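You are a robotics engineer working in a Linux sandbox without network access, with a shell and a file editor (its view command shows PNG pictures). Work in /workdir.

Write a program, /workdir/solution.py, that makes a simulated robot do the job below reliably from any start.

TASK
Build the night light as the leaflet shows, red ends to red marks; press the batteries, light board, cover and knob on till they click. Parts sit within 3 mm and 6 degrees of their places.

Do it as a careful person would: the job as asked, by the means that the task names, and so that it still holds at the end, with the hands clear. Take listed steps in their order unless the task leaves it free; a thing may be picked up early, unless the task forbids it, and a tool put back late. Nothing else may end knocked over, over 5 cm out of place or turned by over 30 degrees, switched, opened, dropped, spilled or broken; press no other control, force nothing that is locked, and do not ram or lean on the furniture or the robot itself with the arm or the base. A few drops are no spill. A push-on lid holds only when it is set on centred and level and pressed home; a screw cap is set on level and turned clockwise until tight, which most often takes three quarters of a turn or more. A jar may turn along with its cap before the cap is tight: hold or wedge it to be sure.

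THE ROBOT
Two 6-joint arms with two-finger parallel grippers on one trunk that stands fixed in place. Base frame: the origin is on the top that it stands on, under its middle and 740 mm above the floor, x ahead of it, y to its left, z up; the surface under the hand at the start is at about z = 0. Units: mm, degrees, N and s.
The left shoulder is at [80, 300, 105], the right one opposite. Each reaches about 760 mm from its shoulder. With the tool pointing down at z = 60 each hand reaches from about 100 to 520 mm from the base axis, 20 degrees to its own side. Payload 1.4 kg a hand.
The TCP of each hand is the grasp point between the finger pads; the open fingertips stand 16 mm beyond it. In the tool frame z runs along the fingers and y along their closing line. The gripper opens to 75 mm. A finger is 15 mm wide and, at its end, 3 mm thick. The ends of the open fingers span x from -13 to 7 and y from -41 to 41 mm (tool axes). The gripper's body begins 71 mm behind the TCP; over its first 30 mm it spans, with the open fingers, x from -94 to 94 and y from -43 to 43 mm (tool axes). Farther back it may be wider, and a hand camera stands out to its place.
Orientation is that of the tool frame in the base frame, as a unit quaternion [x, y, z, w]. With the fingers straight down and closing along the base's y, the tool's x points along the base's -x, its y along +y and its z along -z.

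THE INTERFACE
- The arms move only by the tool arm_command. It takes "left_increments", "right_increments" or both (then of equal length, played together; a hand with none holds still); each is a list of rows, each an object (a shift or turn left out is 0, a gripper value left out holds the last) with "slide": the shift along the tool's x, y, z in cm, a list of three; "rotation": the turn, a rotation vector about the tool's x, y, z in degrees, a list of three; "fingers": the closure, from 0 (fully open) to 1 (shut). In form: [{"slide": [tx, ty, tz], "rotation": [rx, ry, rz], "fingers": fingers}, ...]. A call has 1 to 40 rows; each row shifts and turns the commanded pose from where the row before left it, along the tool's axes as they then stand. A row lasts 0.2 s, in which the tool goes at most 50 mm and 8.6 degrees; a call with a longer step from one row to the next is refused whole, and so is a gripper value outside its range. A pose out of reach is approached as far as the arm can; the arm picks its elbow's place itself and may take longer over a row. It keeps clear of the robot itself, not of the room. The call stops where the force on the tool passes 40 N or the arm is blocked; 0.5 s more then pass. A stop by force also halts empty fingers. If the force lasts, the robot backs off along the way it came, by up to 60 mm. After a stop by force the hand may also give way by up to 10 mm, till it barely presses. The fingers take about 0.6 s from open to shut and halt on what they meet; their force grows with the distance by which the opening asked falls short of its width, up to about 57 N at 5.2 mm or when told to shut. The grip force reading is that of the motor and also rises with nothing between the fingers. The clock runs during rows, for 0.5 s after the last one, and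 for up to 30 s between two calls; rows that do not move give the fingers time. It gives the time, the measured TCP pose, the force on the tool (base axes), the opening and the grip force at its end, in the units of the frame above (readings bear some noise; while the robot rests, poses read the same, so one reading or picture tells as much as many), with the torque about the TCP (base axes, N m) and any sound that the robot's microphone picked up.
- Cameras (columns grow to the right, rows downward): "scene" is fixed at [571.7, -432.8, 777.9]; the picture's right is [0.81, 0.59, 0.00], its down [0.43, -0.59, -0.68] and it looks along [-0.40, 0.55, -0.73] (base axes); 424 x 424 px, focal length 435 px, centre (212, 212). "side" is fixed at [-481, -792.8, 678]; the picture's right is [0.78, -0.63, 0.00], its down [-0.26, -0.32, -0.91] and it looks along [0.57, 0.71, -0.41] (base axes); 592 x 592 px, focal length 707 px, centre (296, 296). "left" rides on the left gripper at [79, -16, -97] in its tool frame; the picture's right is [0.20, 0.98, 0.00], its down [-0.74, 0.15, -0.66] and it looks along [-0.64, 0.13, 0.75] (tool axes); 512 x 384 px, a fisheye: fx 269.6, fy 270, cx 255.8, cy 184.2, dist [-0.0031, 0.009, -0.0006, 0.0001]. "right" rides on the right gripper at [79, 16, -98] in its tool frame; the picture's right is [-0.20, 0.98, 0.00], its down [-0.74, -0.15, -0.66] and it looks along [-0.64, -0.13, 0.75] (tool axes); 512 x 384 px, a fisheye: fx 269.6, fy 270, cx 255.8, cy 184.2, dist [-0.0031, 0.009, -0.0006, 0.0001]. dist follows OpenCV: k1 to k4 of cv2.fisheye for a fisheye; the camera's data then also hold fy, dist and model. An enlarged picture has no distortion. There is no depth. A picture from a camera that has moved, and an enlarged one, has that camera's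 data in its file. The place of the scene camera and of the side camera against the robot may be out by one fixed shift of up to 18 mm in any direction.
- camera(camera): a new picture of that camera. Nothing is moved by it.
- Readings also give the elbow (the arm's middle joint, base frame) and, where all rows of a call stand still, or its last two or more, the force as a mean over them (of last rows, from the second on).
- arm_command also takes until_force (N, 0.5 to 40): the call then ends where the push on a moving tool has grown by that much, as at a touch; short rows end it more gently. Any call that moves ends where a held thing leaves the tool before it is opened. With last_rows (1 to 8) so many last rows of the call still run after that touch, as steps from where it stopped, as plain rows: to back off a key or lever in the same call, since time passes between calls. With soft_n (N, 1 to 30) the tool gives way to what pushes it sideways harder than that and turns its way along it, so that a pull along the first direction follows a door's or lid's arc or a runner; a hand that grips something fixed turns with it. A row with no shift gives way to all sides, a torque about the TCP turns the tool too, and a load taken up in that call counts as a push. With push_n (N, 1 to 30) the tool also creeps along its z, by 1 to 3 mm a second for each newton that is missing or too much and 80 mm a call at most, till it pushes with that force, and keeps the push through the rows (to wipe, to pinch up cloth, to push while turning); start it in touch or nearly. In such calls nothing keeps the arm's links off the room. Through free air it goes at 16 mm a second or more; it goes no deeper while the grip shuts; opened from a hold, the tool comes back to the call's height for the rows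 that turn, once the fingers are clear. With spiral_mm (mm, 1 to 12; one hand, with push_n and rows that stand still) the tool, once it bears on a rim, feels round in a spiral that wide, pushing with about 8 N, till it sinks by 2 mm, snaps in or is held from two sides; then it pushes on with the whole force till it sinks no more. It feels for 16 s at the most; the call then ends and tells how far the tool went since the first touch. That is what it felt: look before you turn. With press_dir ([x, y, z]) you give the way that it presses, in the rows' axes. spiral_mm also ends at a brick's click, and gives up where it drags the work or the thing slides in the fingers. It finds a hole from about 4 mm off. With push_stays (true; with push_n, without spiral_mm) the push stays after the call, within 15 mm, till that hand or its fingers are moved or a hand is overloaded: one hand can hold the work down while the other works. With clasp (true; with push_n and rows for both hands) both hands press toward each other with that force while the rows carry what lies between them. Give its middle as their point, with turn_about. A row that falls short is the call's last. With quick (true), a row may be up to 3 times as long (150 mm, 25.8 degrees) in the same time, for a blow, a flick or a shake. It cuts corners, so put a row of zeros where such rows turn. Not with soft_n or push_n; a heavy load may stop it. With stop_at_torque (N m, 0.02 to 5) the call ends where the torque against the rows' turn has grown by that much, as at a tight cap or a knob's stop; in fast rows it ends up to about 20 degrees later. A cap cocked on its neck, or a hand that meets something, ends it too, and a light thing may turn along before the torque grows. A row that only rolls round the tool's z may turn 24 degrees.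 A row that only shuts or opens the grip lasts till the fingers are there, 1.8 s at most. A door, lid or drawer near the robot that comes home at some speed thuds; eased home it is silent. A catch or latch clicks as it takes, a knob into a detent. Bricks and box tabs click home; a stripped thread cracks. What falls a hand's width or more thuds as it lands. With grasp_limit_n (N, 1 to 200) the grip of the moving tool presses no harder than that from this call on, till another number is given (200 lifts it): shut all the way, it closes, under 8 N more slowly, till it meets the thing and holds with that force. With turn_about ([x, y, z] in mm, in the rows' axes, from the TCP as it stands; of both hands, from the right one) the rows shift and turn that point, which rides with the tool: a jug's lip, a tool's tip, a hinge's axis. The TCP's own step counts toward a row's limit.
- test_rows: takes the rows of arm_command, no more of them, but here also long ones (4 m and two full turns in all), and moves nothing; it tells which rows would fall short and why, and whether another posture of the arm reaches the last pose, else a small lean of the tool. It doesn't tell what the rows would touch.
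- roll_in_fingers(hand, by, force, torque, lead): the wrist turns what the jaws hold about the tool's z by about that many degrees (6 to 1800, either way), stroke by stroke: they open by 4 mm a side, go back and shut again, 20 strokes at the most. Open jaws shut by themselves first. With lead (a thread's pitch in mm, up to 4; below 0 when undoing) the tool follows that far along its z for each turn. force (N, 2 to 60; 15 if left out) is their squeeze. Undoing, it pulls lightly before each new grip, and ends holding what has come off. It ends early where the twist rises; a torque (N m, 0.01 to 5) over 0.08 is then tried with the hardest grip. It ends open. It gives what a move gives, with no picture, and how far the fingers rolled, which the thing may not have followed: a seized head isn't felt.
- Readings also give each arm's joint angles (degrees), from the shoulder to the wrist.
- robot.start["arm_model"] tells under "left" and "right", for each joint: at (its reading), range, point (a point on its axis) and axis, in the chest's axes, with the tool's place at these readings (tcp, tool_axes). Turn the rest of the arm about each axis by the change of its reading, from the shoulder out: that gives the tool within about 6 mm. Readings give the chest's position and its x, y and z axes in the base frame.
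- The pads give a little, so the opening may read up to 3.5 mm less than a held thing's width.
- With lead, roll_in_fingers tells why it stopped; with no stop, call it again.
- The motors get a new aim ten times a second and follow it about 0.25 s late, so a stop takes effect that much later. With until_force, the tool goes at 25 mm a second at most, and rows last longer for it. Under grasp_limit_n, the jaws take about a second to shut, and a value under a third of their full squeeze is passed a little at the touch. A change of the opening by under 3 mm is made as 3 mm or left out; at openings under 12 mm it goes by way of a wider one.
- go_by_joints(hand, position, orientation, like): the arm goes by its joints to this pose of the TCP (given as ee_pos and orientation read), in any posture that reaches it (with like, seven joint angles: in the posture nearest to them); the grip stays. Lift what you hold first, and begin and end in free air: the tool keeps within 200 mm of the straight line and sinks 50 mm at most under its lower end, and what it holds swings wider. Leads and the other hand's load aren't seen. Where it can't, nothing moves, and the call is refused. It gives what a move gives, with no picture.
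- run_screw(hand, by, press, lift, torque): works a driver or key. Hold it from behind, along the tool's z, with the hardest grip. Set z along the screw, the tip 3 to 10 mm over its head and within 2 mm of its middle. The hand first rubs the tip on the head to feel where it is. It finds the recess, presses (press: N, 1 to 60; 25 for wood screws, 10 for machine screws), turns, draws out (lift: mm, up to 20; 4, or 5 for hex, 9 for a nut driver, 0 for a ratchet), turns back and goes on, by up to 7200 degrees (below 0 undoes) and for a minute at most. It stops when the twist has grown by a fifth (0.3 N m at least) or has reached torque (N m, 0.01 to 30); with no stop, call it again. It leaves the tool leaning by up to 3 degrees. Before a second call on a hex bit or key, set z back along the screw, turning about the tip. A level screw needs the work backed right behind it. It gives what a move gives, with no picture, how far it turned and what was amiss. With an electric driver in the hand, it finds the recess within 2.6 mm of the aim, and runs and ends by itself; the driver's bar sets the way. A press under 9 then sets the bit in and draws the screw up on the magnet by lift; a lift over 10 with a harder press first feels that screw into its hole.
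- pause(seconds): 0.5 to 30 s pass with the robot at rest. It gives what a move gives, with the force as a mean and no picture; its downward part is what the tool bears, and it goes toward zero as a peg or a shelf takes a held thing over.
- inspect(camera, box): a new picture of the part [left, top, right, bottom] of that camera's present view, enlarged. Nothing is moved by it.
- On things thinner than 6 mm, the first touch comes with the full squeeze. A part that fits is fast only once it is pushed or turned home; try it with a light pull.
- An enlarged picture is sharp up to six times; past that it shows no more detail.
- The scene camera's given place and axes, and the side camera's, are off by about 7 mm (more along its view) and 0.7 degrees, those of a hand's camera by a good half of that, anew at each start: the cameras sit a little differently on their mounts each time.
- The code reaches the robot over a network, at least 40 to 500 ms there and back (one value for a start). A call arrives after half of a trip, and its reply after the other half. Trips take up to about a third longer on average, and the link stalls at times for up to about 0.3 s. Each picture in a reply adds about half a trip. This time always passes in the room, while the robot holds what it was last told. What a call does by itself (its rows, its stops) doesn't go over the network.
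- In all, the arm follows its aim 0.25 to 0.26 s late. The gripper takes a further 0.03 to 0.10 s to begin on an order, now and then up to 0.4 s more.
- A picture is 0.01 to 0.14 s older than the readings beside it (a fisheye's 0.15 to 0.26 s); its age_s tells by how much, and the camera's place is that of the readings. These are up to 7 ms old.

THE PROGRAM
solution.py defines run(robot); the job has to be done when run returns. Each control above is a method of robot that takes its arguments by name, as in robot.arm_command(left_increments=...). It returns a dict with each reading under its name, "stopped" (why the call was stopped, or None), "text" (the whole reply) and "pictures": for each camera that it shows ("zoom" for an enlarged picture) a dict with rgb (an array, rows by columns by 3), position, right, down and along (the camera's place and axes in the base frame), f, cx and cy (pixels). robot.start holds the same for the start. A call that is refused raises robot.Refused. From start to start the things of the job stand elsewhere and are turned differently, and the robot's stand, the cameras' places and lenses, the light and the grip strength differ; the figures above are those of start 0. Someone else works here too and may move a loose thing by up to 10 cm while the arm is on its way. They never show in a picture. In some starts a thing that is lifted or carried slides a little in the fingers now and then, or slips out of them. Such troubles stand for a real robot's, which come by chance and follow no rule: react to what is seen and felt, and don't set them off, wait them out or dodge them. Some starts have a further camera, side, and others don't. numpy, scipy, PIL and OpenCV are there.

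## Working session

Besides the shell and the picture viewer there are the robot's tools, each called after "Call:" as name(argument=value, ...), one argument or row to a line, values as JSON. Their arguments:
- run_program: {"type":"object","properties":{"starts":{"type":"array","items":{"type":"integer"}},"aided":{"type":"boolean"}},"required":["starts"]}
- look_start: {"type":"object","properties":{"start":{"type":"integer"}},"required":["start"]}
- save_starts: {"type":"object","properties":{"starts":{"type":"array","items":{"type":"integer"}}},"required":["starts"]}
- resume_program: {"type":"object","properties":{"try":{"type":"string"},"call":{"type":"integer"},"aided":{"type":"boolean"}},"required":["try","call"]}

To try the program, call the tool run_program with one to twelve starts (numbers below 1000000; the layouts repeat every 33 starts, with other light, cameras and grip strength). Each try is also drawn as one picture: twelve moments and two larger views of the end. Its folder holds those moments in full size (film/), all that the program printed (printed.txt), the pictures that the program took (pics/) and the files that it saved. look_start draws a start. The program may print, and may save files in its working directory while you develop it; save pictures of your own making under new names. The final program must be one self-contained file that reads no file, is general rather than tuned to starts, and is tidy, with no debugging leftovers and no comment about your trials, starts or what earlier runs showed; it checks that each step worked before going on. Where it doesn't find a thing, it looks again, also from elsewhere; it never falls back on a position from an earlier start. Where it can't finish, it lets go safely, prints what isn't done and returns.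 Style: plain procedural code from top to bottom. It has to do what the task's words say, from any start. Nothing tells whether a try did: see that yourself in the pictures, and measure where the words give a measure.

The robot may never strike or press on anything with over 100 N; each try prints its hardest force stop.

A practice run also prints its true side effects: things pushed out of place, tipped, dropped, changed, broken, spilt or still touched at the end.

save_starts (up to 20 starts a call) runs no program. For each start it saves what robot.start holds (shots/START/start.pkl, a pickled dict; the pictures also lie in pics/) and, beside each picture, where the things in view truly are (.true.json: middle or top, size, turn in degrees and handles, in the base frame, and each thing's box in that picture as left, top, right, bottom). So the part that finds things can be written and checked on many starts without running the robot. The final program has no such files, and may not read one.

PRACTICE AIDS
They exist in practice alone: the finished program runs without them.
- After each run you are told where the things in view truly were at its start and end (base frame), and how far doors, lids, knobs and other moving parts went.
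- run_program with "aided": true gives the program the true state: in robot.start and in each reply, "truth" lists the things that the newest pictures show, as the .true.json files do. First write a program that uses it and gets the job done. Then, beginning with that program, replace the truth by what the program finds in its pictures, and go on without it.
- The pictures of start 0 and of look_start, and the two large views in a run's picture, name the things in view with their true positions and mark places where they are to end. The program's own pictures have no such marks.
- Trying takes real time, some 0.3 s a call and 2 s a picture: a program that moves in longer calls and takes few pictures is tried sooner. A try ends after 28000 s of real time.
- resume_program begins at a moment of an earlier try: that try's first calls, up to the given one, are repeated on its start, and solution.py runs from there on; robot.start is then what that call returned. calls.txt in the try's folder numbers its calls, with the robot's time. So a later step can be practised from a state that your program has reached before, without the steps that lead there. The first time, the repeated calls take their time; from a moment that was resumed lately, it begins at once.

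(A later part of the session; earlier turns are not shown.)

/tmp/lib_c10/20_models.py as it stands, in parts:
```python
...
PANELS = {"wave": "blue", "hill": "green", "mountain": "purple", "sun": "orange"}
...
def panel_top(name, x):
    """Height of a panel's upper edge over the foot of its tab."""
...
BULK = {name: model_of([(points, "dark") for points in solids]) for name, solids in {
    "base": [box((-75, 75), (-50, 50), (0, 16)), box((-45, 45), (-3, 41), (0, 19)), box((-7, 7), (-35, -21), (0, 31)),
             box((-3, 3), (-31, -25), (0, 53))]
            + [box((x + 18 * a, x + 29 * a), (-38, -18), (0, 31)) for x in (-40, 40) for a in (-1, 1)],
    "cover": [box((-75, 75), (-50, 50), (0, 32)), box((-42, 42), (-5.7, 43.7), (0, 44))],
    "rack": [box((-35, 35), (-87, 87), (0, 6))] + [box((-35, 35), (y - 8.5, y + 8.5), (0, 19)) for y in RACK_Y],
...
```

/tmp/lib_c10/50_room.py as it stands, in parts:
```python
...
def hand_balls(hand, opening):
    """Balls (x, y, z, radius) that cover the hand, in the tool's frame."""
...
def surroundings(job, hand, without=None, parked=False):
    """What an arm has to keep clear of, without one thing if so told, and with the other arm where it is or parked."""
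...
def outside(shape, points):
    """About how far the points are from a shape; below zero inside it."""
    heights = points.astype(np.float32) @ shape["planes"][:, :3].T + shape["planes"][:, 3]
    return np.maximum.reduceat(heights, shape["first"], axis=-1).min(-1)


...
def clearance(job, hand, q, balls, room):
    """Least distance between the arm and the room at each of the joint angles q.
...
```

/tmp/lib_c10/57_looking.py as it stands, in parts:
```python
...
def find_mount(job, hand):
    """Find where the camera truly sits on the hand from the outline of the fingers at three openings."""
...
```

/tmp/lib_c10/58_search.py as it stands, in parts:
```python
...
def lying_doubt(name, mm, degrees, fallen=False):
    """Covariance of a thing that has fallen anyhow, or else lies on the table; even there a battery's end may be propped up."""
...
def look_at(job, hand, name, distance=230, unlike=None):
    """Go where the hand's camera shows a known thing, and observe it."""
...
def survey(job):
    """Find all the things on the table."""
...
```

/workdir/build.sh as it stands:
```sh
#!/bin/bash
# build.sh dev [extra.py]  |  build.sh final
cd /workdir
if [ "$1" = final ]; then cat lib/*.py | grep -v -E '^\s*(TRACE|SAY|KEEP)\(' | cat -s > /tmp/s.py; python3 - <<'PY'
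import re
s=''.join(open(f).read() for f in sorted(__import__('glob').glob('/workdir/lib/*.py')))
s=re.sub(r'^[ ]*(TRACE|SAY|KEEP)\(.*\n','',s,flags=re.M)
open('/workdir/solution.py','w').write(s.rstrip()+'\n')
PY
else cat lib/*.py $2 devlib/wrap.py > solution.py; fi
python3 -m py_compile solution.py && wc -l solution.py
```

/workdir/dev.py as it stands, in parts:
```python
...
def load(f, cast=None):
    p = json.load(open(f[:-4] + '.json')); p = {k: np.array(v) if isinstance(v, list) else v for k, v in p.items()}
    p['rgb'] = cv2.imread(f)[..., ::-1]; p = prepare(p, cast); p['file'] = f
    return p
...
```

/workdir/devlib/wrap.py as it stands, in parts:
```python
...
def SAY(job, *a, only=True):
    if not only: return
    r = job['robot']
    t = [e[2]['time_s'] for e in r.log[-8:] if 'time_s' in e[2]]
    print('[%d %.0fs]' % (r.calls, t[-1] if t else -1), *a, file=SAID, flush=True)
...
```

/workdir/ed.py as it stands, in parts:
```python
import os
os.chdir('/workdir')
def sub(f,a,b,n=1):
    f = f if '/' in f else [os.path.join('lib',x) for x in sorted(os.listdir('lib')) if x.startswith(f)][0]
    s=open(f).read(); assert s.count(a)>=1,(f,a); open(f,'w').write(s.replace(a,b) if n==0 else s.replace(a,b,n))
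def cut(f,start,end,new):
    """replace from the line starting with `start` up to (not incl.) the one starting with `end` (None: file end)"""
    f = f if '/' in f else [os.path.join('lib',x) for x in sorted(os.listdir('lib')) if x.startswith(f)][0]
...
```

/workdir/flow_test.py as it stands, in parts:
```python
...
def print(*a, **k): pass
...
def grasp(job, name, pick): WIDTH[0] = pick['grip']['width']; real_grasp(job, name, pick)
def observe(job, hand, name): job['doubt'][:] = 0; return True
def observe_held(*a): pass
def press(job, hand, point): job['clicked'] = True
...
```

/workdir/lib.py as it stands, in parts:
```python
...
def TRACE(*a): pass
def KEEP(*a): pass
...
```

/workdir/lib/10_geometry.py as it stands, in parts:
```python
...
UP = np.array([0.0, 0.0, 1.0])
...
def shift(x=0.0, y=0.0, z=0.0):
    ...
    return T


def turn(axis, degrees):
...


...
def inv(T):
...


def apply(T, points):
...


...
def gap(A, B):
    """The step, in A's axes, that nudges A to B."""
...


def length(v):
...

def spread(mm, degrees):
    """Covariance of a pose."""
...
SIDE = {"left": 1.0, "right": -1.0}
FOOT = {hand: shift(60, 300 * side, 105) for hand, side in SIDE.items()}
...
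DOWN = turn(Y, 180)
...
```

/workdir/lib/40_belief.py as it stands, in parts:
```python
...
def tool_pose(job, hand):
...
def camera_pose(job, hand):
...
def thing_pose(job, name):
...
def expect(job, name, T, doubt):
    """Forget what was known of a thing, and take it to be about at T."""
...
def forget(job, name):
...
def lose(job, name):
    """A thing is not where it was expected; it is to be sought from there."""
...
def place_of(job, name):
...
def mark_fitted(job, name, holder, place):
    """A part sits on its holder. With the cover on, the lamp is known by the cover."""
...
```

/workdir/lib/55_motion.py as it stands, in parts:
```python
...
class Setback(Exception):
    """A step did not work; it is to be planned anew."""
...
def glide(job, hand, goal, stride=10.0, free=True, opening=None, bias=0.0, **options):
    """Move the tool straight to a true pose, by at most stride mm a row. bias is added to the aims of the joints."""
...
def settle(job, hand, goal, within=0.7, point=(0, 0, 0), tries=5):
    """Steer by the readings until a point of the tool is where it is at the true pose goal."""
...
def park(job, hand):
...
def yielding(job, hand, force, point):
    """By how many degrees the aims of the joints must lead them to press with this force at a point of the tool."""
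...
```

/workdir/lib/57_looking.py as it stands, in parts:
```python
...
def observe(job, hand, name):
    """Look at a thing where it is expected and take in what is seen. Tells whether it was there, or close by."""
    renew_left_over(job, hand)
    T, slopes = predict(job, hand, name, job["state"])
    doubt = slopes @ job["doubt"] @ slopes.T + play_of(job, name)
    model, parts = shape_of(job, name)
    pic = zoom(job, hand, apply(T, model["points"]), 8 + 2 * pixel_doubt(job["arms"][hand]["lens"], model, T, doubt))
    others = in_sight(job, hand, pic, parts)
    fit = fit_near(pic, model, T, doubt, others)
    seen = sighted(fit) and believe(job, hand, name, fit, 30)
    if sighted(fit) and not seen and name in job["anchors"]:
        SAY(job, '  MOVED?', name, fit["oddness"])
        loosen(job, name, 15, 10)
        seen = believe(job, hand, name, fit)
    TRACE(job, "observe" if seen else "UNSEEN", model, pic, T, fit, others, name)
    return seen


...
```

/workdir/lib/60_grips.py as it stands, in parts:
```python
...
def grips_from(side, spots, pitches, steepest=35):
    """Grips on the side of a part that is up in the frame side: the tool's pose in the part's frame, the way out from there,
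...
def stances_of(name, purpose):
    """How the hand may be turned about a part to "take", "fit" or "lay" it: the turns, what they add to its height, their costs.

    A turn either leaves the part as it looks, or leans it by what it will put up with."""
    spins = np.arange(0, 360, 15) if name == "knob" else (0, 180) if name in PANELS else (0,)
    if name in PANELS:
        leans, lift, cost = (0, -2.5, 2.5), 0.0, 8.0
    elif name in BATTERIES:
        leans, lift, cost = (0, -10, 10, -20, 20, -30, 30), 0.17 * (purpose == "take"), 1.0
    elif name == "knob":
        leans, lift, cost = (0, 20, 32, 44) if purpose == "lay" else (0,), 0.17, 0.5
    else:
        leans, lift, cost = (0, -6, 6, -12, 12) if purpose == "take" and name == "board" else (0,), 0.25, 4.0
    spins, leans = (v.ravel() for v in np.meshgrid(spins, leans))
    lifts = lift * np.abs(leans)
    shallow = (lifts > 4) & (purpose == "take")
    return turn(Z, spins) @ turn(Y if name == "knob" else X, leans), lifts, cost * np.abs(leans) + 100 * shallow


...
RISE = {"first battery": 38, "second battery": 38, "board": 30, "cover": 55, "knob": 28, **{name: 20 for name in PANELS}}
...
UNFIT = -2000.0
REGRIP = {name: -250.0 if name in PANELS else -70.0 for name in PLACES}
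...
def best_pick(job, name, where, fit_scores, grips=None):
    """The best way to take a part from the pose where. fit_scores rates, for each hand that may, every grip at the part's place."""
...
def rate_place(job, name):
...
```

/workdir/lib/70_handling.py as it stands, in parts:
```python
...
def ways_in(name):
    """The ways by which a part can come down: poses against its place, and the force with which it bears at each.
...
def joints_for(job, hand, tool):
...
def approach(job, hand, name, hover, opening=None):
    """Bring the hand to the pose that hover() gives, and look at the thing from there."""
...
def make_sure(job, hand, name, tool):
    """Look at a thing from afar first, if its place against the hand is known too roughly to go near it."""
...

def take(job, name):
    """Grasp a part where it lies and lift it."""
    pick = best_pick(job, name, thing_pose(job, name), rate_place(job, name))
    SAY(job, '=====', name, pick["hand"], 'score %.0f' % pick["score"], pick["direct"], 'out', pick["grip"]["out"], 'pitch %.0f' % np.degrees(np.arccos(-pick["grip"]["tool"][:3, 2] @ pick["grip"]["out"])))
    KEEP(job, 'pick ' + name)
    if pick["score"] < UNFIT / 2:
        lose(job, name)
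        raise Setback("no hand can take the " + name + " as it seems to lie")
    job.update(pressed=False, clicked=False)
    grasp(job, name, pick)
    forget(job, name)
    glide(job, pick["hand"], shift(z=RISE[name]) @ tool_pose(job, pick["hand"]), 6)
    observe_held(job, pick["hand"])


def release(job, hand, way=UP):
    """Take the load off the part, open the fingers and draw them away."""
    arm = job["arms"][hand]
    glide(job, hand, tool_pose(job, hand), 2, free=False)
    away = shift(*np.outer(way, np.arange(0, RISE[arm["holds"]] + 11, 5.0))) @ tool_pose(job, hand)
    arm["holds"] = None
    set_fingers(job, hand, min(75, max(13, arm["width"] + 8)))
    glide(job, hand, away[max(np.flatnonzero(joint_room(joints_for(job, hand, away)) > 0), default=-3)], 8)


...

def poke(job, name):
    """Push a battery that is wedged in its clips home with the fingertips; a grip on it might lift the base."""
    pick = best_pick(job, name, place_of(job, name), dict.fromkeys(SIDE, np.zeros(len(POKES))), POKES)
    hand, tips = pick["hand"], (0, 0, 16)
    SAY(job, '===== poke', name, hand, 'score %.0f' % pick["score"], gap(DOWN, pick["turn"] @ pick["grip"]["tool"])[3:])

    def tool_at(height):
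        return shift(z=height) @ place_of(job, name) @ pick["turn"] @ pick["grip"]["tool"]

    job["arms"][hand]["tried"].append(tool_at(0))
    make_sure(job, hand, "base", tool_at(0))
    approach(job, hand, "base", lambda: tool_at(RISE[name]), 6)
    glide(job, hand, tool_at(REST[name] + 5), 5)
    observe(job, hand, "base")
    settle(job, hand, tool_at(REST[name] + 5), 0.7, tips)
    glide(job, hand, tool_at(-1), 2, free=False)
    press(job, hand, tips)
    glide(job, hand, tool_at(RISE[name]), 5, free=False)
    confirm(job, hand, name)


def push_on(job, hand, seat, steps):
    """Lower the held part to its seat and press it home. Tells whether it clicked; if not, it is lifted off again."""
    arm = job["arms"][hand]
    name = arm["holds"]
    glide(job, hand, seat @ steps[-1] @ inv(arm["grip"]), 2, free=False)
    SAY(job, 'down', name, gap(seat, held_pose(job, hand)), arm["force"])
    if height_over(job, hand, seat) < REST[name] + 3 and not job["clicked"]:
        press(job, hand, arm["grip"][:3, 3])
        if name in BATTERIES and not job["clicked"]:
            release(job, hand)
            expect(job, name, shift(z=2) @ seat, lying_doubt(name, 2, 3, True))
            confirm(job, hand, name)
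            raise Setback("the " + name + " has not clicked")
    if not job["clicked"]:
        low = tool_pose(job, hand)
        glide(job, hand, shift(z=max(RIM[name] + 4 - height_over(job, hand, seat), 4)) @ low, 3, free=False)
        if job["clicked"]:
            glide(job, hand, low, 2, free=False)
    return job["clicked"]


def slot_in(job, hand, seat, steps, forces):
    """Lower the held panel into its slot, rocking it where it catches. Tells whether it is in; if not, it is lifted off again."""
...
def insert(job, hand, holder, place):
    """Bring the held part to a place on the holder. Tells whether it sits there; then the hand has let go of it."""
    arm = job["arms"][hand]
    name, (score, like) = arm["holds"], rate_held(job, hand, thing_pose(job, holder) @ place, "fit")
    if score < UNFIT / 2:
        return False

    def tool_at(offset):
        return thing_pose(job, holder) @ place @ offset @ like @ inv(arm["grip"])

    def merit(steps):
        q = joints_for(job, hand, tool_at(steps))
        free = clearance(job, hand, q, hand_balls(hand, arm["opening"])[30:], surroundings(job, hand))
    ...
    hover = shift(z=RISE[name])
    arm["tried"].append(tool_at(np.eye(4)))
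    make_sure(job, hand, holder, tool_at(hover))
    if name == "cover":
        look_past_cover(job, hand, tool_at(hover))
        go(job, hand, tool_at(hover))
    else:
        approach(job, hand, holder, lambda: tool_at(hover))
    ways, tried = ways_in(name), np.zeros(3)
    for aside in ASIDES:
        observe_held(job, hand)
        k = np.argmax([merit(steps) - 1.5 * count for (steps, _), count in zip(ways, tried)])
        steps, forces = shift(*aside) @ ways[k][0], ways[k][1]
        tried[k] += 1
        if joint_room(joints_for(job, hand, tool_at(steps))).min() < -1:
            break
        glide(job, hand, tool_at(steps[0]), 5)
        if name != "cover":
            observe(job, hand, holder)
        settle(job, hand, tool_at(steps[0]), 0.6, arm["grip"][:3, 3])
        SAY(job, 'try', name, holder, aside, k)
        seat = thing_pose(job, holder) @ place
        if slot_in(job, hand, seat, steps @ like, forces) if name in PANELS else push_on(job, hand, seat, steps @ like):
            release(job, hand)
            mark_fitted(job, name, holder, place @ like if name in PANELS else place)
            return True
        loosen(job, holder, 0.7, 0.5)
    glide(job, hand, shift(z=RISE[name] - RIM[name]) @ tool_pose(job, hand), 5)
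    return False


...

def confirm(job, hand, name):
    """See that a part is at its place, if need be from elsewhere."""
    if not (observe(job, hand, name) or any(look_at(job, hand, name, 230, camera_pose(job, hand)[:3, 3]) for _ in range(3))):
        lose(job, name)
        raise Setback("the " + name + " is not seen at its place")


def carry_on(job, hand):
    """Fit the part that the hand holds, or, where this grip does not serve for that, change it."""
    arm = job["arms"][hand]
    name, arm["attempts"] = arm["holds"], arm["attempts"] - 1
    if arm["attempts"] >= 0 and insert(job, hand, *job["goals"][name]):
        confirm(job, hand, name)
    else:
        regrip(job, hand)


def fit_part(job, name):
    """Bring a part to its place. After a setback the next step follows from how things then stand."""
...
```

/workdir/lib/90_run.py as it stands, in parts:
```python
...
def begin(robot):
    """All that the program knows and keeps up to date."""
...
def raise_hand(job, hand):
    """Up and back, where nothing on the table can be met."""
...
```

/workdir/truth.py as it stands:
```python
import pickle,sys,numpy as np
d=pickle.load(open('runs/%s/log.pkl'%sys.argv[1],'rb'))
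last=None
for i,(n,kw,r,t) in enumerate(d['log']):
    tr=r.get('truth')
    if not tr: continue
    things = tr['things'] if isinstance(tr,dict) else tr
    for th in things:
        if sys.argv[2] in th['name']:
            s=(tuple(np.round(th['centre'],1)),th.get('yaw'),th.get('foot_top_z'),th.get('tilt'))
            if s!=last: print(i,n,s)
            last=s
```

```bash
cd /workdir && cat > t.py <<'E'
exec(open('lib.py').read())
# lean of each panel as believed at its release (tool y against the cover's plane), and the leans that the pictures show
for run in sorted(glob.glob('runs/038_*')+glob.glob('runs/032_*')):
    run=run[5:]
    L=pickle.load(open(f'runs/{run}/log.pkl','rb'))
    out=[]
    for p in PANELS:
        ts=[t for t in L['traces'] if t['name']==p and t['tag']=='observe']
        cs=[t for t in L['traces'] if t['name']=='cover' and t['tag']=='observe']
        if not ts or not cs: continue
        t=ts[-1]; c=[x for x in cs if x['n']<t['n']][-1]
        if t['n']-c['n']>4: continue
        g=gap(c['fit']['pose'],t['fit']['pose']); R=(inv(c['fit']['pose'])@t['fit']['pose'])
        e=(inv(c['T'])@t['T'])
        out.append('%s %.1f(%.1f)'%(p[:3],np.degrees(R[1,2]),np.degrees(e[1,2])))
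    print(run,out)
E
python t.py; rm -f v/*.png; python mont.py v/a.png 2 600 runs/038_start83/t105.jpg runs/038_start83/t101.jpg
```

```text
032_start59 ['wav 17.4(17.7)', 'hil 48.0(47.8)']
032_start60 ['wav 0.3(-0.1)', 'hil -0.0(-0.1)', 'mou -0.0(-0.1)']
032_start61 ['wav -0.9(0.0)', 'hil 0.4(-0.0)', 'mou -0.6(0.0)', 'sun -0.3(-0.0)']
032_start63 ['wav 17.7(18.8)', 'hil 18.9(18.8)', 'mou 18.0(18.8)']
032_start64 ['wav -0.2(0.0)', 'hil -0.1(0.1)', 'mou -0.3(0.1)', 'sun -0.2(0.0)']
032_start65 ['wav -0.4(-0.1)', 'hil -0.2(-0.1)', 'mou -0.2(-0.1)', 'sun 0.1(-0.1)']
032_start66 []
032_start67 ['wav -0.4(-0.0)', 'hil -0.8(-0.0)', 'mou -0.1(-0.1)', 'sun -0.0(-0.1)']
032_start68 ['wav -0.5(0.0)', 'hil -0.6(0.0)', 'mou -0.5(-0.0)', 'sun 0.1(-0.0)']
032_start69 ['wav 0.5(-0.1)', 'hil 0.4(-0.1)', 'mou 0.1(-0.0)', 'sun 0.1(-0.0)']
032_start70 []
032_start71 ['wav -0.9(0.1)', 'hil -0.0(0.0)', 'mou -0.5(0.0)', 'sun -3.1(-2.5)']
038_start72 ['wav 0.4(-0.4)', 'hil 0.9(-0.4)', 'mou 0.4(-0.4)', 'sun 1.1(-0.5)']
038_start73 ['wav -0.2(0.1)', 'hil -0.0(0.1)', 'mou -0.4(0.1)', 'sun -0.2(0.1)']
038_start74 ['wav -0.7(0.1)', 'hil -0.3(0.1)', 'mou -0.3(0.1)', 'sun -0.0(0.1)']
038_start75 ['wav -0.9(0.0)', 'hil 0.4(0.0)', 'mou -0.6(0.1)', 'sun 0.4(0.0)']
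038_start76 ['wav 18.0(18.2)', 'hil 17.9(18.2)', 'mou 17.6(18.2)']
038_start77 ['wav 3.8(4.0)', 'hil 3.4(3.9)']
038_start78 ['wav -0.4(-0.0)', 'hil -0.3(-0.0)', 'mou -0.3(-0.0)', 'sun -0.2(-0.1)']
038_start79 ['wav -0.1(0.0)', 'hil -0.1(0.0)', 'mou 0.2(0.0)', 'sun 0.0(0.0)']
038_start80 ['wav -0.2(0.0)', 'hil -0.3(0.0)', 'mou 0.2(-0.0)', 'sun 0.1(0.0)']
038_start81 []
038_start82 ['wav 7.8(6.4)']
038_start83 ['wav -1.1(-0.0)', 'hil 0.4(-0.1)', 'mou -0.9(-2.5)', 'sun -3.4(-2.5)']
```

View /workdir/v/a.png

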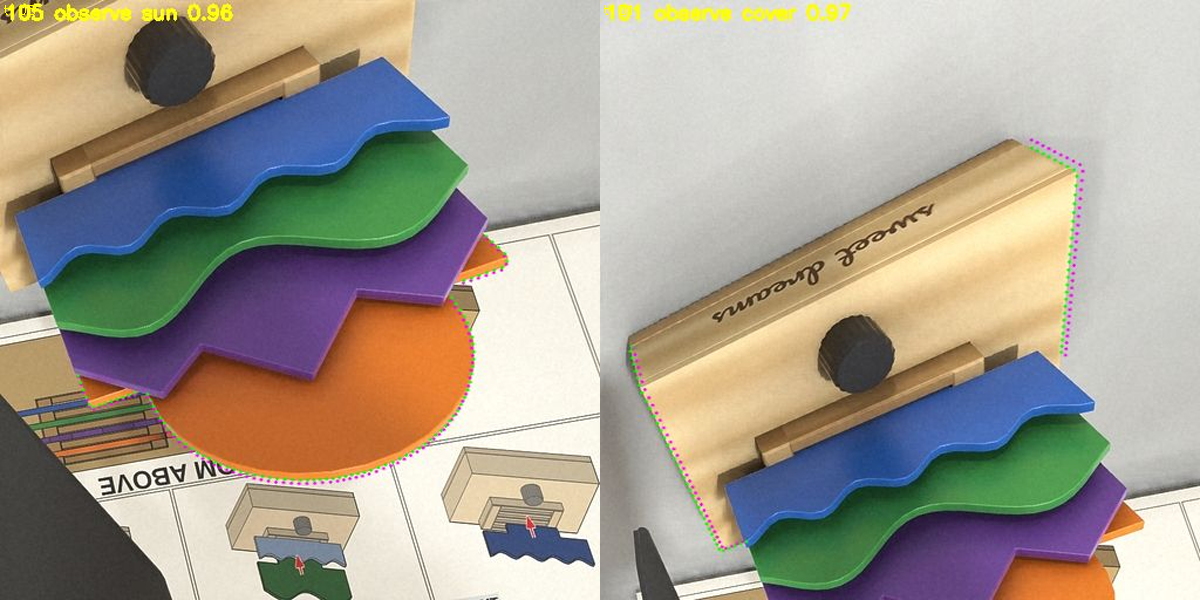

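```bash
cd /workdir && cat > t.py <<'E'
from ed import *
cut('60','POKES = ','RISE = ','''TOUCHES = grips_from(np.eye(4), [(0, 0, 0, heading, 0.0, 10 * (heading % 180 > 0), True) for heading in range(0, 360, 30)],
                     np.arange(-60, 31, 10.0))
TIPS = (0, 0, 16)
''')
cut('70','def poke','def push_on','''def poke(job, name):
    """Push a battery that is wedged in its clips home with the fingertips; a grip on it might lift the base."""
    hand = touch(job, name, "base", lambda: place_of(job, name) @ shift(z=6.4))
    press(job, hand, TIPS)
    glide(job, hand, shift(z=RISE[name]) @ tool_pose(job, hand), 5, free=False)
    confirm(job, hand, name)


''')
cut('70','def take','def release','''def touch(job, name, guide, spot):
    """Set the shut fingertips down on a part at the pose that spot() gives, steering by the thing guide. Gives the hand."""
    pick = best_pick(job, name, spot(), dict.fromkeys(SIDE, np.zeros(len(TOUCHES))), TOUCHES)
    hand = pick["hand"]
    SAY(job, '===== touch', name, hand, 'score %.0f' % pick["score"], gap(DOWN, pick["turn"] @ pick["grip"]["tool"])[3:])
    if pick["score"] < UNFIT / 2:
        lose(job, name)
        raise Setback("no hand can get at the " + name)

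    def tool_at(height):
        return shift(z=height) @ spot() @ pick["turn"] @ pick["grip"]["tool"]

    job["arms"][hand]["tried"].append(tool_at(0))
    make_sure(job, hand, guide, tool_at(0))
    approach(job, hand, guide, lambda: tool_at(RISE[name]), 6)
    glide(job, hand, tool_at(10), 5)
    observe(job, hand, guide)
    settle(job, hand, tool_at(10), 1.0, TIPS)
    glide(job, hand, tool_at(-1), 2, free=False)
    return hand


def draw_nearer(job, name):
    """Drag a part toward an arm with the fingertips on its top, by the way that is most open."""
    def corners():
        return apply(thing_pose(job, name), BULK[name]["points"])

    hand = touch(job, name, name, lambda: shift(*corners().mean(0)[:2], corners()[:, 2].max()))
    room, tool = surroundings(job, hand, name), tool_pose(job, hand)
    inward, asides = (FOOT[hand] - tool)[:3, 3] * (1, 1, 0), np.arange(-60, 61, 15)
    moves = shift(*apply(turn(Z, asides), [70 * inward / length(inward)])[:, 0].T)
    free = np.minimum(outside(room, apply(moves, corners())).min(1),
                      clearance(job, hand, joints_for(job, hand, moves @ tool), hand_balls(hand, 6), room))
    move = moves[np.argmax(np.minimum(free, 10) - 0.1 * np.abs(asides))]
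    glide(job, hand, move @ tool, 4, free=False, bias=yielding(job, hand, -4 * UP, TIPS))
    glide(job, hand, shift(z=RISE[name]) @ tool_pose(job, hand), 5, free=False)
    expect(job, name, move @ thing_pose(job, name), lying_doubt(name, 15, 10))
    confirm(job, hand, name)


def take(job, name):
    """Grasp a part where it lies and lift it. One that lies too far off for a good grip is first drawn nearer."""
    T = thing_pose(job, name)
    pick = best_pick(job, name, T, rate_place(job, name))
    SAY(job, '=====', name, pick["hand"], 'score %.0f' % pick["score"], pick["direct"], 'out', pick["grip"]["out"], 'pitch %.0f' % np.degrees(np.arccos(-pick["grip"]["tool"][:3, 2] @ pick["grip"]["out"])))
    KEEP(job, 'pick ' + name)
    job.update(pressed=False, clicked=False)
    lies_low = apply(T, BULK[name]["points"])[:, 2].max() < 48
    if lies_low and pick["score"] < REGRIP[name] - 30 and min(length((foot - T)[:2, 3]) for foot in FOOT.values()) > 480:
        draw_nearer(job, name)
    elif pick["score"] < UNFIT / 2:
        lose(job, name)
        raise Setback("no hand can take the " + name + " as it seems to lie")
    else:
        grasp(job, name, pick)
        forget(job, name)
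        glide(job, pick["hand"], shift(z=RISE[name]) @ tool_pose(job, pick["hand"]), 6)
        observe_held(job, pick["hand"])


''')
# panels end upright
sub('70','''        seat = thing_pose(job, holder) @ place
        if slot_in(job, hand, seat, steps @ like, forces) if name in PANELS else push_on(job, hand, seat, steps @ like):
            release(job, hand)
            mark_fitted(job, name, holder, place @ like if name in PANELS else place)
            return True
''','''        seat, steps = thing_pose(job, holder) @ place, steps @ ([like] * (len(steps) - 1) + [at_end])
        if slot_in(job, hand, seat, steps, forces) if name in PANELS else push_on(job, hand, seat, steps):
            release(job, hand)
            mark_fitted(job, name, holder, place)
            return True
''')
sub('70','''    ways, tried = ways_in(name), np.zeros(3)
''','''    ways, tried = ways_in(name), np.zeros(3)
    at_end = turn(Z, 180 * (like[X, X] < 0)) if name in PANELS else like
''')
sub('70','''    """Bring the held part to a place on the holder. Tells whether it sits there; then the hand has let go of it."""
''','''    """Bring the held part to a place on the holder. Tells whether it sits there; then the hand has let go of it.

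    A panel may lean on its way in, but it is left upright."""
''')
sub('57','''Tells whether it was there, or close by."""''','''Gives the fit if it was there, or close by."""''')
sub('57','''    TRACE(job, "observe" if seen else "UNSEEN", model, pic, T, fit, others, name)
    return seen
''','''    TRACE(job, "observe" if seen else "UNSEEN", model, pic, T, fit, others, name)
    return {**fit, "miss": gap(T, fit["pose"])} if seen else None
''')
cut('70','def confirm','def carry_on','''def confirm(job, hand, name):
    """See that a part is where it is taken to be, if need be from elsewhere. Gives the step from there to where it is seen."""
    fit = observe(job, hand, name)
    for _ in range(3):
        fit = fit or look_at(job, hand, name, 230, camera_pose(job, hand)[:3, 3])
    if not fit:
        lose(job, name)
        raise Setback("the " + name + " is not seen where it was left")
    return fit["miss"]


''')
sub('70','''            confirm(job, hand, name)
        except Setback as setback:
            print("Trying again:", setback)
            return name
''','''            miss = confirm(job, hand, name)
            if abs(np.radians(miss[3])) * panel_top(name, 0) / 2 > 2.6:
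                expect(job, name, thing_pose(job, name) @ turn(X, miss[3]), spread(1, 1))
                raise Setback("the " + name + " leans")
        except Setback as setback:
            print("Trying again:", setback)
            return name
''')
E
python t.py; cat > devlib/exp12.py <<'E'


# ---------------------------------------------------------------- only some parts (practice only): the board is taken and laid down
def run(robot):
    job = begin(robot)
    for hand in SIDE:
        raise_hand(job, hand); find_mount(job, hand)
    survey(job)
    for name in ('board',):
        try:
            fit_part(job, name); print('fitted', name, end='; ')
        except Trouble as trouble:
            print('Stopped:', trouble); break
    for hand in SIDE: park(job, hand)
E
./build.sh dev devlib/exp12.py
```

```text
2310 solution.py
```

Call:
run_program(
  starts=[15,48,81],
  aided=true,
)

```text
start 15: the program ran to its end; ended at 191 s after 117 calls; force stops 0; side effects: none; picture: runs/039_start15/film.png
truly, at the start (base frame, mm): lamp base middle [438.0, 168.0, 27.0], turned 120.0 degrees; wave panel middle [189.0, 1.0, 31.0], turned -110.0 degrees; hill panel middle [232.0, -14.0, 43.0], turned -110.0 degrees; mountain panel middle [275.0, -30.0, 56.0], turned -110.0 degrees; sun panel middle [317.0, -45.0, 70.0], turned -110.0 degrees; battery middle [721.0, 329.0, 7.0], turned -170.0 degrees; battery middle [529.0, 324.0, 7.0], turned 156.0 degrees; light board middle [646.0, 245.0, 8.0], turned 105.0 degrees; slotted cover middle [393.0, 430.0, 22.0], turned -63.0 degrees; dimmer knob middle [510.0, 278.0, 9.0], turned 151.0 degrees; panel rack middle [254.0, -22.0, 10.0], turned -110.0 degrees; leaflet middle [549.0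, -101.0, 133.0], turned -136.0 degrees; battery rest middle [629.0, 474.0, 7.0], turned -45.0 degrees
truly, at the end (base frame, mm): lamp base middle [438.0, 168.0, 27.0], turned 120.0 degrees; wave panel middle [189.0, 1.0, 31.0], turned -110.0 degrees; hill panel middle [232.0, -14.0, 43.0], turned -110.0 degrees; mountain panel middle [275.0, -30.0, 56.0], turned -110.0 degrees; sun panel middle [317.0, -45.0, 70.0], turned -110.0 degrees; battery middle [721.0, 329.0, 7.0], turned -170.0 degrees; battery middle [526.0, 325.0, 7.0], turned 153.0 degrees; light board middle [421.0, 159.0, 24.0], turned 121.0 degrees; slotted cover middle [393.0, 430.0, 22.0], turned -63.0 degrees; dimmer knob middle [510.0, 278.0, 9.0], turned 151.0 degrees; panel rack middle [254.0, -22.0, 10.0], turned -110.0 degrees
Trying again: the fingers missed the board
fitted board; calls 117 cpu 22

start 48: the program ran to its end; ended at 162 s after 88 calls; force stops 0; side effects: none; picture: runs/039_start48/film.png
truly, at the start (base frame, mm): lamp base middle [438.0, 168.0, 27.0], turned 120.0 degrees; wave panel middle [189.0, 1.0, 31.0], turned -110.0 degrees; hill panel middle [232.0, -14.0, 43.0], turned -110.0 degrees; mountain panel middle [275.0, -30.0, 56.0], turned -110.0 degrees; sun panel middle [317.0, -45.0, 70.0], turned -110.0 degrees; battery middle [721.0, 329.0, 7.0], turned -170.0 degrees; battery middle [529.0, 324.0, 7.0], turned 156.0 degrees; light board middle [646.0, 245.0, 8.0], turned 105.0 degrees; slotted cover middle [393.0, 430.0, 22.0], turned -63.0 degrees; dimmer knob middle [510.0, 278.0, 9.0], turned 151.0 degrees; panel rack middle [254.0, -22.0, 10.0], turned -110.0 degrees; leaflet middle [549.0, -101.0, 133.0], turned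 -136.0 degrees; battery rest middle [629.0, 474.0, 7.0], turned -45.0 degrees
truly, at the end (base frame, mm): lamp base middle [437.0, 167.0, 27.0], turned 121.0 degrees; wave panel middle [189.0, 1.0, 31.0], turned -110.0 degrees; hill panel middle [232.0, -14.0, 43.0], turned -110.0 degrees; mountain panel middle [275.0, -30.0, 56.0], turned -110.0 degrees; sun panel middle [317.0, -45.0, 70.0], turned -110.0 degrees; battery middle [721.0, 329.0, 7.0], turned -170.0 degrees; battery middle [529.0, 324.0, 7.0], turned 156.0 degrees; light board middle [421.0, 157.0, 24.0], turned 121.0 degrees; slotted cover middle [393.0, 430.0, 22.0], turned -63.0 degrees; dimmer knob middle [510.0, 278.0, 9.0], turned 151.0 degrees; panel rack middle [254.0, -22.0, 10.0], turned -110.0 degrees
Trying again: the board is not where it was
fitted board; calls 88 cpu 18

start 81: the program ran to its end; ended at 193 s after 105 calls; force stops 0; side effects: none; picture: runs/039_start81/film.png
truly, at the start (base frame, mm): lamp base middle [438.0, 168.0, 27.0], turned 120.0 degrees; wave panel middle [189.0, 1.0, 31.0], turned -110.0 degrees; hill panel middle [232.0, -14.0, 43.0], turned -110.0 degrees; mountain panel middle [275.0, -30.0, 56.0], turned -110.0 degrees; sun panel middle [317.0, -45.0, 70.0], turned -110.0 degrees; battery middle [721.0, 329.0, 7.0], turned -170.0 degrees; battery middle [529.0, 324.0, 7.0], turned 156.0 degrees; light board middle [646.0, 245.0, 8.0], turned 105.0 degrees; slotted cover middle [393.0, 430.0, 22.0], turned -63.0 degrees; dimmer knob middle [510.0, 278.0, 9.0], turned 151.0 degrees; panel rack middle [254.0, -22.0, 10.0], turned -110.0 degrees; leaflet middle [549.0, -101.0, 133.0], turned -136.0 degrees; battery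 rest middle [629.0, 474.0, 7.0], turned -45.0 degrees
truly, at the end (base frame, mm): lamp base middle [437.0, 168.0, 27.0], turned 120.0 degrees; wave panel middle [189.0, 1.0, 31.0], turned -110.0 degrees; hill panel middle [232.0, -14.0, 43.0], turned -110.0 degrees; mountain panel middle [275.0, -30.0, 56.0], turned -110.0 degrees; sun panel middle [317.0, -45.0, 70.0], turned -110.0 degrees; battery middle [721.0, 329.0, 7.0], turned -170.0 degrees; battery middle [529.0, 324.0, 7.0], turned 156.0 degrees; light board middle [421.0, 158.0, 24.0], turned 120.0 degrees; slotted cover middle [393.0, 430.0, 22.0], turned -63.0 degrees; dimmer knob middle [510.0, 278.0, 9.0], turned 151.0 degrees; panel rack middle [254.0, -22.0, 10.0], turned -110.0 degrees
fitted board; calls 105 cpu 18
```

```bash
cd /workdir && for s in 15 48 81; do echo == $s; sed -n '/=====/,$p' runs/039_start$s/said.txt | cut -c1-140 | grep -v "observe base\|held\|mark\|fallen" | head -28; done; python truth.py 039_start81 "light board" | head -20
```

```text
== 15
[38 54s] ===== board left score -121 False out [0. 0. 1.] pitch 45
[38 54s] ===== touch board left score 41 [  0. -40.   0.]
[41 65s]   #15 observe board share 0.99 n 220 odd 1 moved [ 3.5 -0.6  5.8 -0.4 -0.2  0.6]
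[43 71s]   #16 observe board share 0.89 n 212 odd 3 moved [-1.8  1.2  0.3  0.7  0.2  0.2]
[45 72s]   #17 observe board share 0.87 n 216 odd 2 moved [-0.6  0.6  0.5  0.2  0.   0.1]
[47 74s]   #18 observe board share 0.87 n 205 odd 2 moved [-0.8  0.   0.3  0.1 -0.  -0.1]
[52 80s]     unsettled [ 0.3 -1.2 -0.4 -0.1  0.   0.1]
[56 89s]   #19 observe board share 0.94 n 126 odd 0 moved [-7.6 -5.1  0.5  0.1 -0.1  0.2]
[56 89s] ===== board left score 72 True out [0. 0. 1.] pitch 20
[58 95s]   #20 observe board share 0.79 n 260 odd 5 moved [-2.1  1.7 -0.3  0.1  0.4 -0.6]
[62 101s]     unsettled [-2.2  1.3 -2.7 -0.2 -0.2  0.1]
[63 102s] closed board 0.0 [ 1.6 -2.8  4.4  0.4  0.1 -0.1]
[65 106s] SETBACK the fingers missed the board
[68 110s]   #21 found 0.40 False board share 0.21 n 49 odd -1 moved [ 0.1  1.1 -1.9 -0.7 -0.1  7.1]
[71 116s]   #22 found 0.55 True board share 0.90 n 207 odd 2 moved [-1.   2.6 -2.2  0.8  0.4 21.9]
[71 116s] ===== board left score -1954 True out [0. 0. 1.] pitch 0
[71 116s] ===== touch board left score 46 [  0. -30.   0.]
[73 122s]   #23 observe board share 0.93 n 238 odd 2 moved [ 0.1  1.7 -0.   0.6 -0.3  0.9]
[75 123s]   #24 observe board share 0.91 n 246 odd 5 moved [-0.8  1.3 -0.   0.4 -0.2  0.2]
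[77 125s]   #25 observe board share 0.86 n 216 odd 1 moved [ 0.3  1.3  0.3 -0.   0.1 -0. ]
[82 131s]     unsettled [-0.6 -0.8 -1.4  0.2 -0.1  0.1]
[86 140s]   #26 observe board share 0.96 n 120 odd 1 moved [-6.4 -3.9 -0.4  0.2 -0.3 -0.4]
[86 140s] ===== board left score 70 True out [0. 0. 1.] pitch 20
[88 146s]   #27 observe board share 0.79 n 262 odd 2 moved [-1.8  0.6 -0.1 -0.2  0.4 -0.4]
[92 152s]     unsettled [ 0.9 -1.6  1.5  0.4 -0.2 -0.2]
[93 153s] closed board 34.7 [-0.1 -0.3  0.3  0.2 -0.1  0.1]
[107 172s]     unsettled [ 0.8 -0.   0.1  0.3  0.1 -0.2]
[107 172s] try board base (0, 0) 0
== 48
[38 59s] ===== board left score -1941 True out [0. 0. 1.] pitch 0
[38 59s] ===== touch board left score 41 [  0. -40.   0.]
[41 70s]   #16 observe board share 0.97 n 192 odd 2 moved [ 0.1  4.9  3.3 -0.2 -0.5  0.1]
[43 77s]   #17 UNSEEN board share 0.03 n 7 odd -1 moved [ 0.6 -0.   0.1  0.1 -0.3 -0.2]
[45 84s]   #18 UNSEEN board share 0.00 n 0 odd -1 moved [ 0.7  2.6  0.8  0.1  0.1 -0.2]
[45 84s] SETBACK the board is not where it was
[48 87s]   #19 found 0.60 True board share 0.84 n 233 odd 2 moved [-1.1 -0.7 -2.2  0.8  0.4 -2.1]
[48 87s] ===== board left score 92 True out [0. 0. 1.] pitch 25
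[50 92s]   #20 observe board share 0.80 n 256 odd 1 moved [-0.6  1.2  1.   0.   0.1  0. ]
[54 99s] closed board 35.0 [ 1.1 -2.   2.3  0.6  0.1 -0.1]
[61 111s]   MOVED? base 82.42731173556979
[63 115s] try board base (0, 0) 0
[64 116s] down board [-1.3 -0.8  3.5 -0.3  0.5  0.2] [ 0.9 -0.2  5.2]
[71 132s]   pressed 36 False [-1.7  2.3 33.9]
[76 138s]   MOVED? base 60.75280333415563
[78 141s] try board base (0, 0) 0
[79 143s] down board [ 1.3  0.   1.4 -0.1 -0.2  0. ] [-0.7 -0.4  3.2]
[82 149s]   pressed 16 True [ 0.6  0.6 18. ]
[87 157s]   #27 observe board share 0.85 n 207 odd 2 moved [-1.2  0.5 -0.9  0.6 -0.5  0.1]
== 81
[38 62s] ===== board left score -1940 True out [0. 0. 1.] pitch 0
[38 62s] ===== touch board left score 41 [  0. -40.   0.]
[41 71s]   #16 observe board share 0.97 n 194 odd 3 moved [ 1.5  4.7  1.7  1.5 -0.8  0.8]
[43 78s]   #17 observe board share 0.89 n 206 odd 5 moved [-4.5  3.1 -1.7  0.5  0.2 -0.1]
[45 80s]   #18 observe board share 0.87 n 218 odd 3 moved [-0.7  1.1  0.6 -0.2 -0.1  0.1]
[47 83s]   #19 observe board share 0.87 n 202 odd 8 moved [ 1.8 -0.7  0.  -0.3  0.   0.1]
[52 91s]     unsettled [-1.2  0.5 -1.  -0.1 -0.2 -0. ]
[56 101s]   #20 observe board share 0.92 n 133 odd 1 moved [-8.7 -1.8 -0.7  0.  -0.3 -0.8]
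[56 101s] ===== board left score 73 True out [0. 0. 1.] pitch 20
[58 107s]   #21 observe board share 0.78 n 253 odd 3 moved [-0.6  2.7 -1.3 -0.2  0.  -0.6]
[60 109s]   #22 observe board share 0.69 n 249 odd 1 moved [-0.3  0.3 -0.  -0.3 -0.2 -0.1]
[64 116s]     unsettled [-0.4 -0.1 -1.3 -0.  -0.1  0.1]
[65 118s] closed board 35.0 [ 0.5  0.   1.5 -0.1 -0.1 -0.1]
[72 131s]   MOVED? base 40.92327243400226
[77 139s]     unsettled [-1.   0.2 -0.3  0.1 -0.1  0. ]
[77 139s] try board base (0, 0) 0
[78 141s] down board [-0.5 -1.5  3.4 -0.4  0.4  0. ] [-0.4  0.4  2.3]
[85 157s]   pressed 36 False [ 1.3  1.1 34.2]
[95 171s]     unsettled [ 0.3 -0.1  1.2  0.   0.3  0. ]
[95 171s] try board base (0, 0) 0
[96 173s] down board [-0.7 -0.3  1.5 -0.1  0.2 -0.1] [-1.8  0.7  1.7]
[99 180s]   pressed 16 True [-0.1 -0.1 17.2]
[104 188s]   #29 observe board share 0.87 n 225 odd 3 moved [-1.9 -0.5 -0.7  0.8 -0.7  0.3]
0 start ((np.float64(646.0), np.float64(245.0), np.float64(8.0)), 105.0, [0.0, 15.0], 0)
54 arm_command ((np.float64(605.0), np.float64(290.0), np.float64(8.0)), 104.0, [0.0, 15.0], 0)
65 arm_command ((np.float64(604.0), np.float64(290.0), np.float64(12.0)), 104.0, [2.0, 21.0], 6)
66 arm_command ((np.float64(604.0), np.float64(289.0), np.float64(44.0)), 104.0, [35.0, 54.0], 6)
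68 arm_command ((np.float64(422.0), np.float64(159.0), np.float64(57.0)), 120.0, [49.0, 64.0], 0)
69 inspect ((np.float64(422.0), np.float64(159.0), np.float64(56.0)), 120.0, [48.0, 64.0], 0)
71 arm_command ((np.float64(421.0), np.float64(160.0), np.float64(28.0)), 120.0, [20.0, 35.0], 0)
73 arm_command ((np.float64(423.0), np.float64(157.0), np.float64(30.0)), 120.0, [21.0, 38.0], 1)
74 arm_command ((np.float64(421.0), np.float64(158.0), np.float64(28.0)), 120.0, [20.0, 36.0], 1)
75 arm_command ((np.float64(421.0), np.float64(158.0), np.float64(29.0)), 120.0, [21.0, 37.0], 1)
78 arm_command ((np.float64(423.0), np.float64(157.0), np.float64(27.0)), 120.0, [18.0, 35.0], 1)
80 arm_command ((np.float64(422.0), np.float64(157.0), np.float64(26.0)), 120.0, [16.0, 35.0], 3)
83 arm_command ((np.float64(422.0), np.float64(157.0), np.float64(26.0)), 121.0, [16.0, 35.0], 3)
86 arm_command ((np.float64(423.0), np.float64(156.0), np.float64(26.0)), 120.0, [16.0, 35.0], 3)
87 arm_command ((np.float64(423.0), np.float64(156.0), np.float64(31.0)), 120.0, [21.0, 41.0], 3)
89 arm_command ((np.float64(424.0), np.float64(157.0), np.float64(34.0)), 120.0, [26.0, 43.0], 1)
91 arm_command ((np.float64(420.0), np.float64(158.0), np.float64(28.0)), 120.0, [20.0, 37.0], 1)
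92 arm_command ((np.float64(420.0), np.float64(158.0), np.float64(29.0)), 120.0, [20.0, 37.0], 1)
93 arm_command ((np.float64(420.0), np.float64(160.0), np.float64(31.0)), 120.0, [23.0, 39.0], 1)
94 arm_command ((np.float64(420.0), np.float64(158.0), np.float64(31.0)), 120.0, [22.0, 39.0], 1)
```

```bash
cd /workdir && cat > t.py <<'E'
from ed import *
sub('60','''    elif name == "knob":
        leans, lift, cost = (0, 20, 32, 44) if purpose == "lay" else (0,), 0.17, 0.5
    else:
        leans, lift, cost = (0, -6, 6, -12, 12) if purpose == "take" and name == "board" else (0,), 0.25, 4.0
''','''    else:
        leans, lift, cost = (0, 20, 32, 44) if (name, purpose) == ("knob", "lay") else (0,), 0.17, 0.5
''')
sub('70','[70 * inward','[85 * inward')
E
python t.py; python reach_map.py board cover
```

```text
board [700, 700, 670, 640, 590, 530, 490, 530, 590, 640, 670, 700]
    [(588, 110, 15), (575, 22, 3), (535, 142, 24), (511, 127, 18), (488, 82, 20), (482, 122, 2), (457, 52, 5), (444, 69, 7)]
cover [720, 720, 700, 670, 610, 540, 460, 540, 610, 670, 700, 720]
    [(535, 35, 10), (444, 141, 30), (397, 135, 0), (381, 96, 1), (357, 95, 15), (338, 53, 18), (334, 32, 3), (329, 74, 23)]
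```

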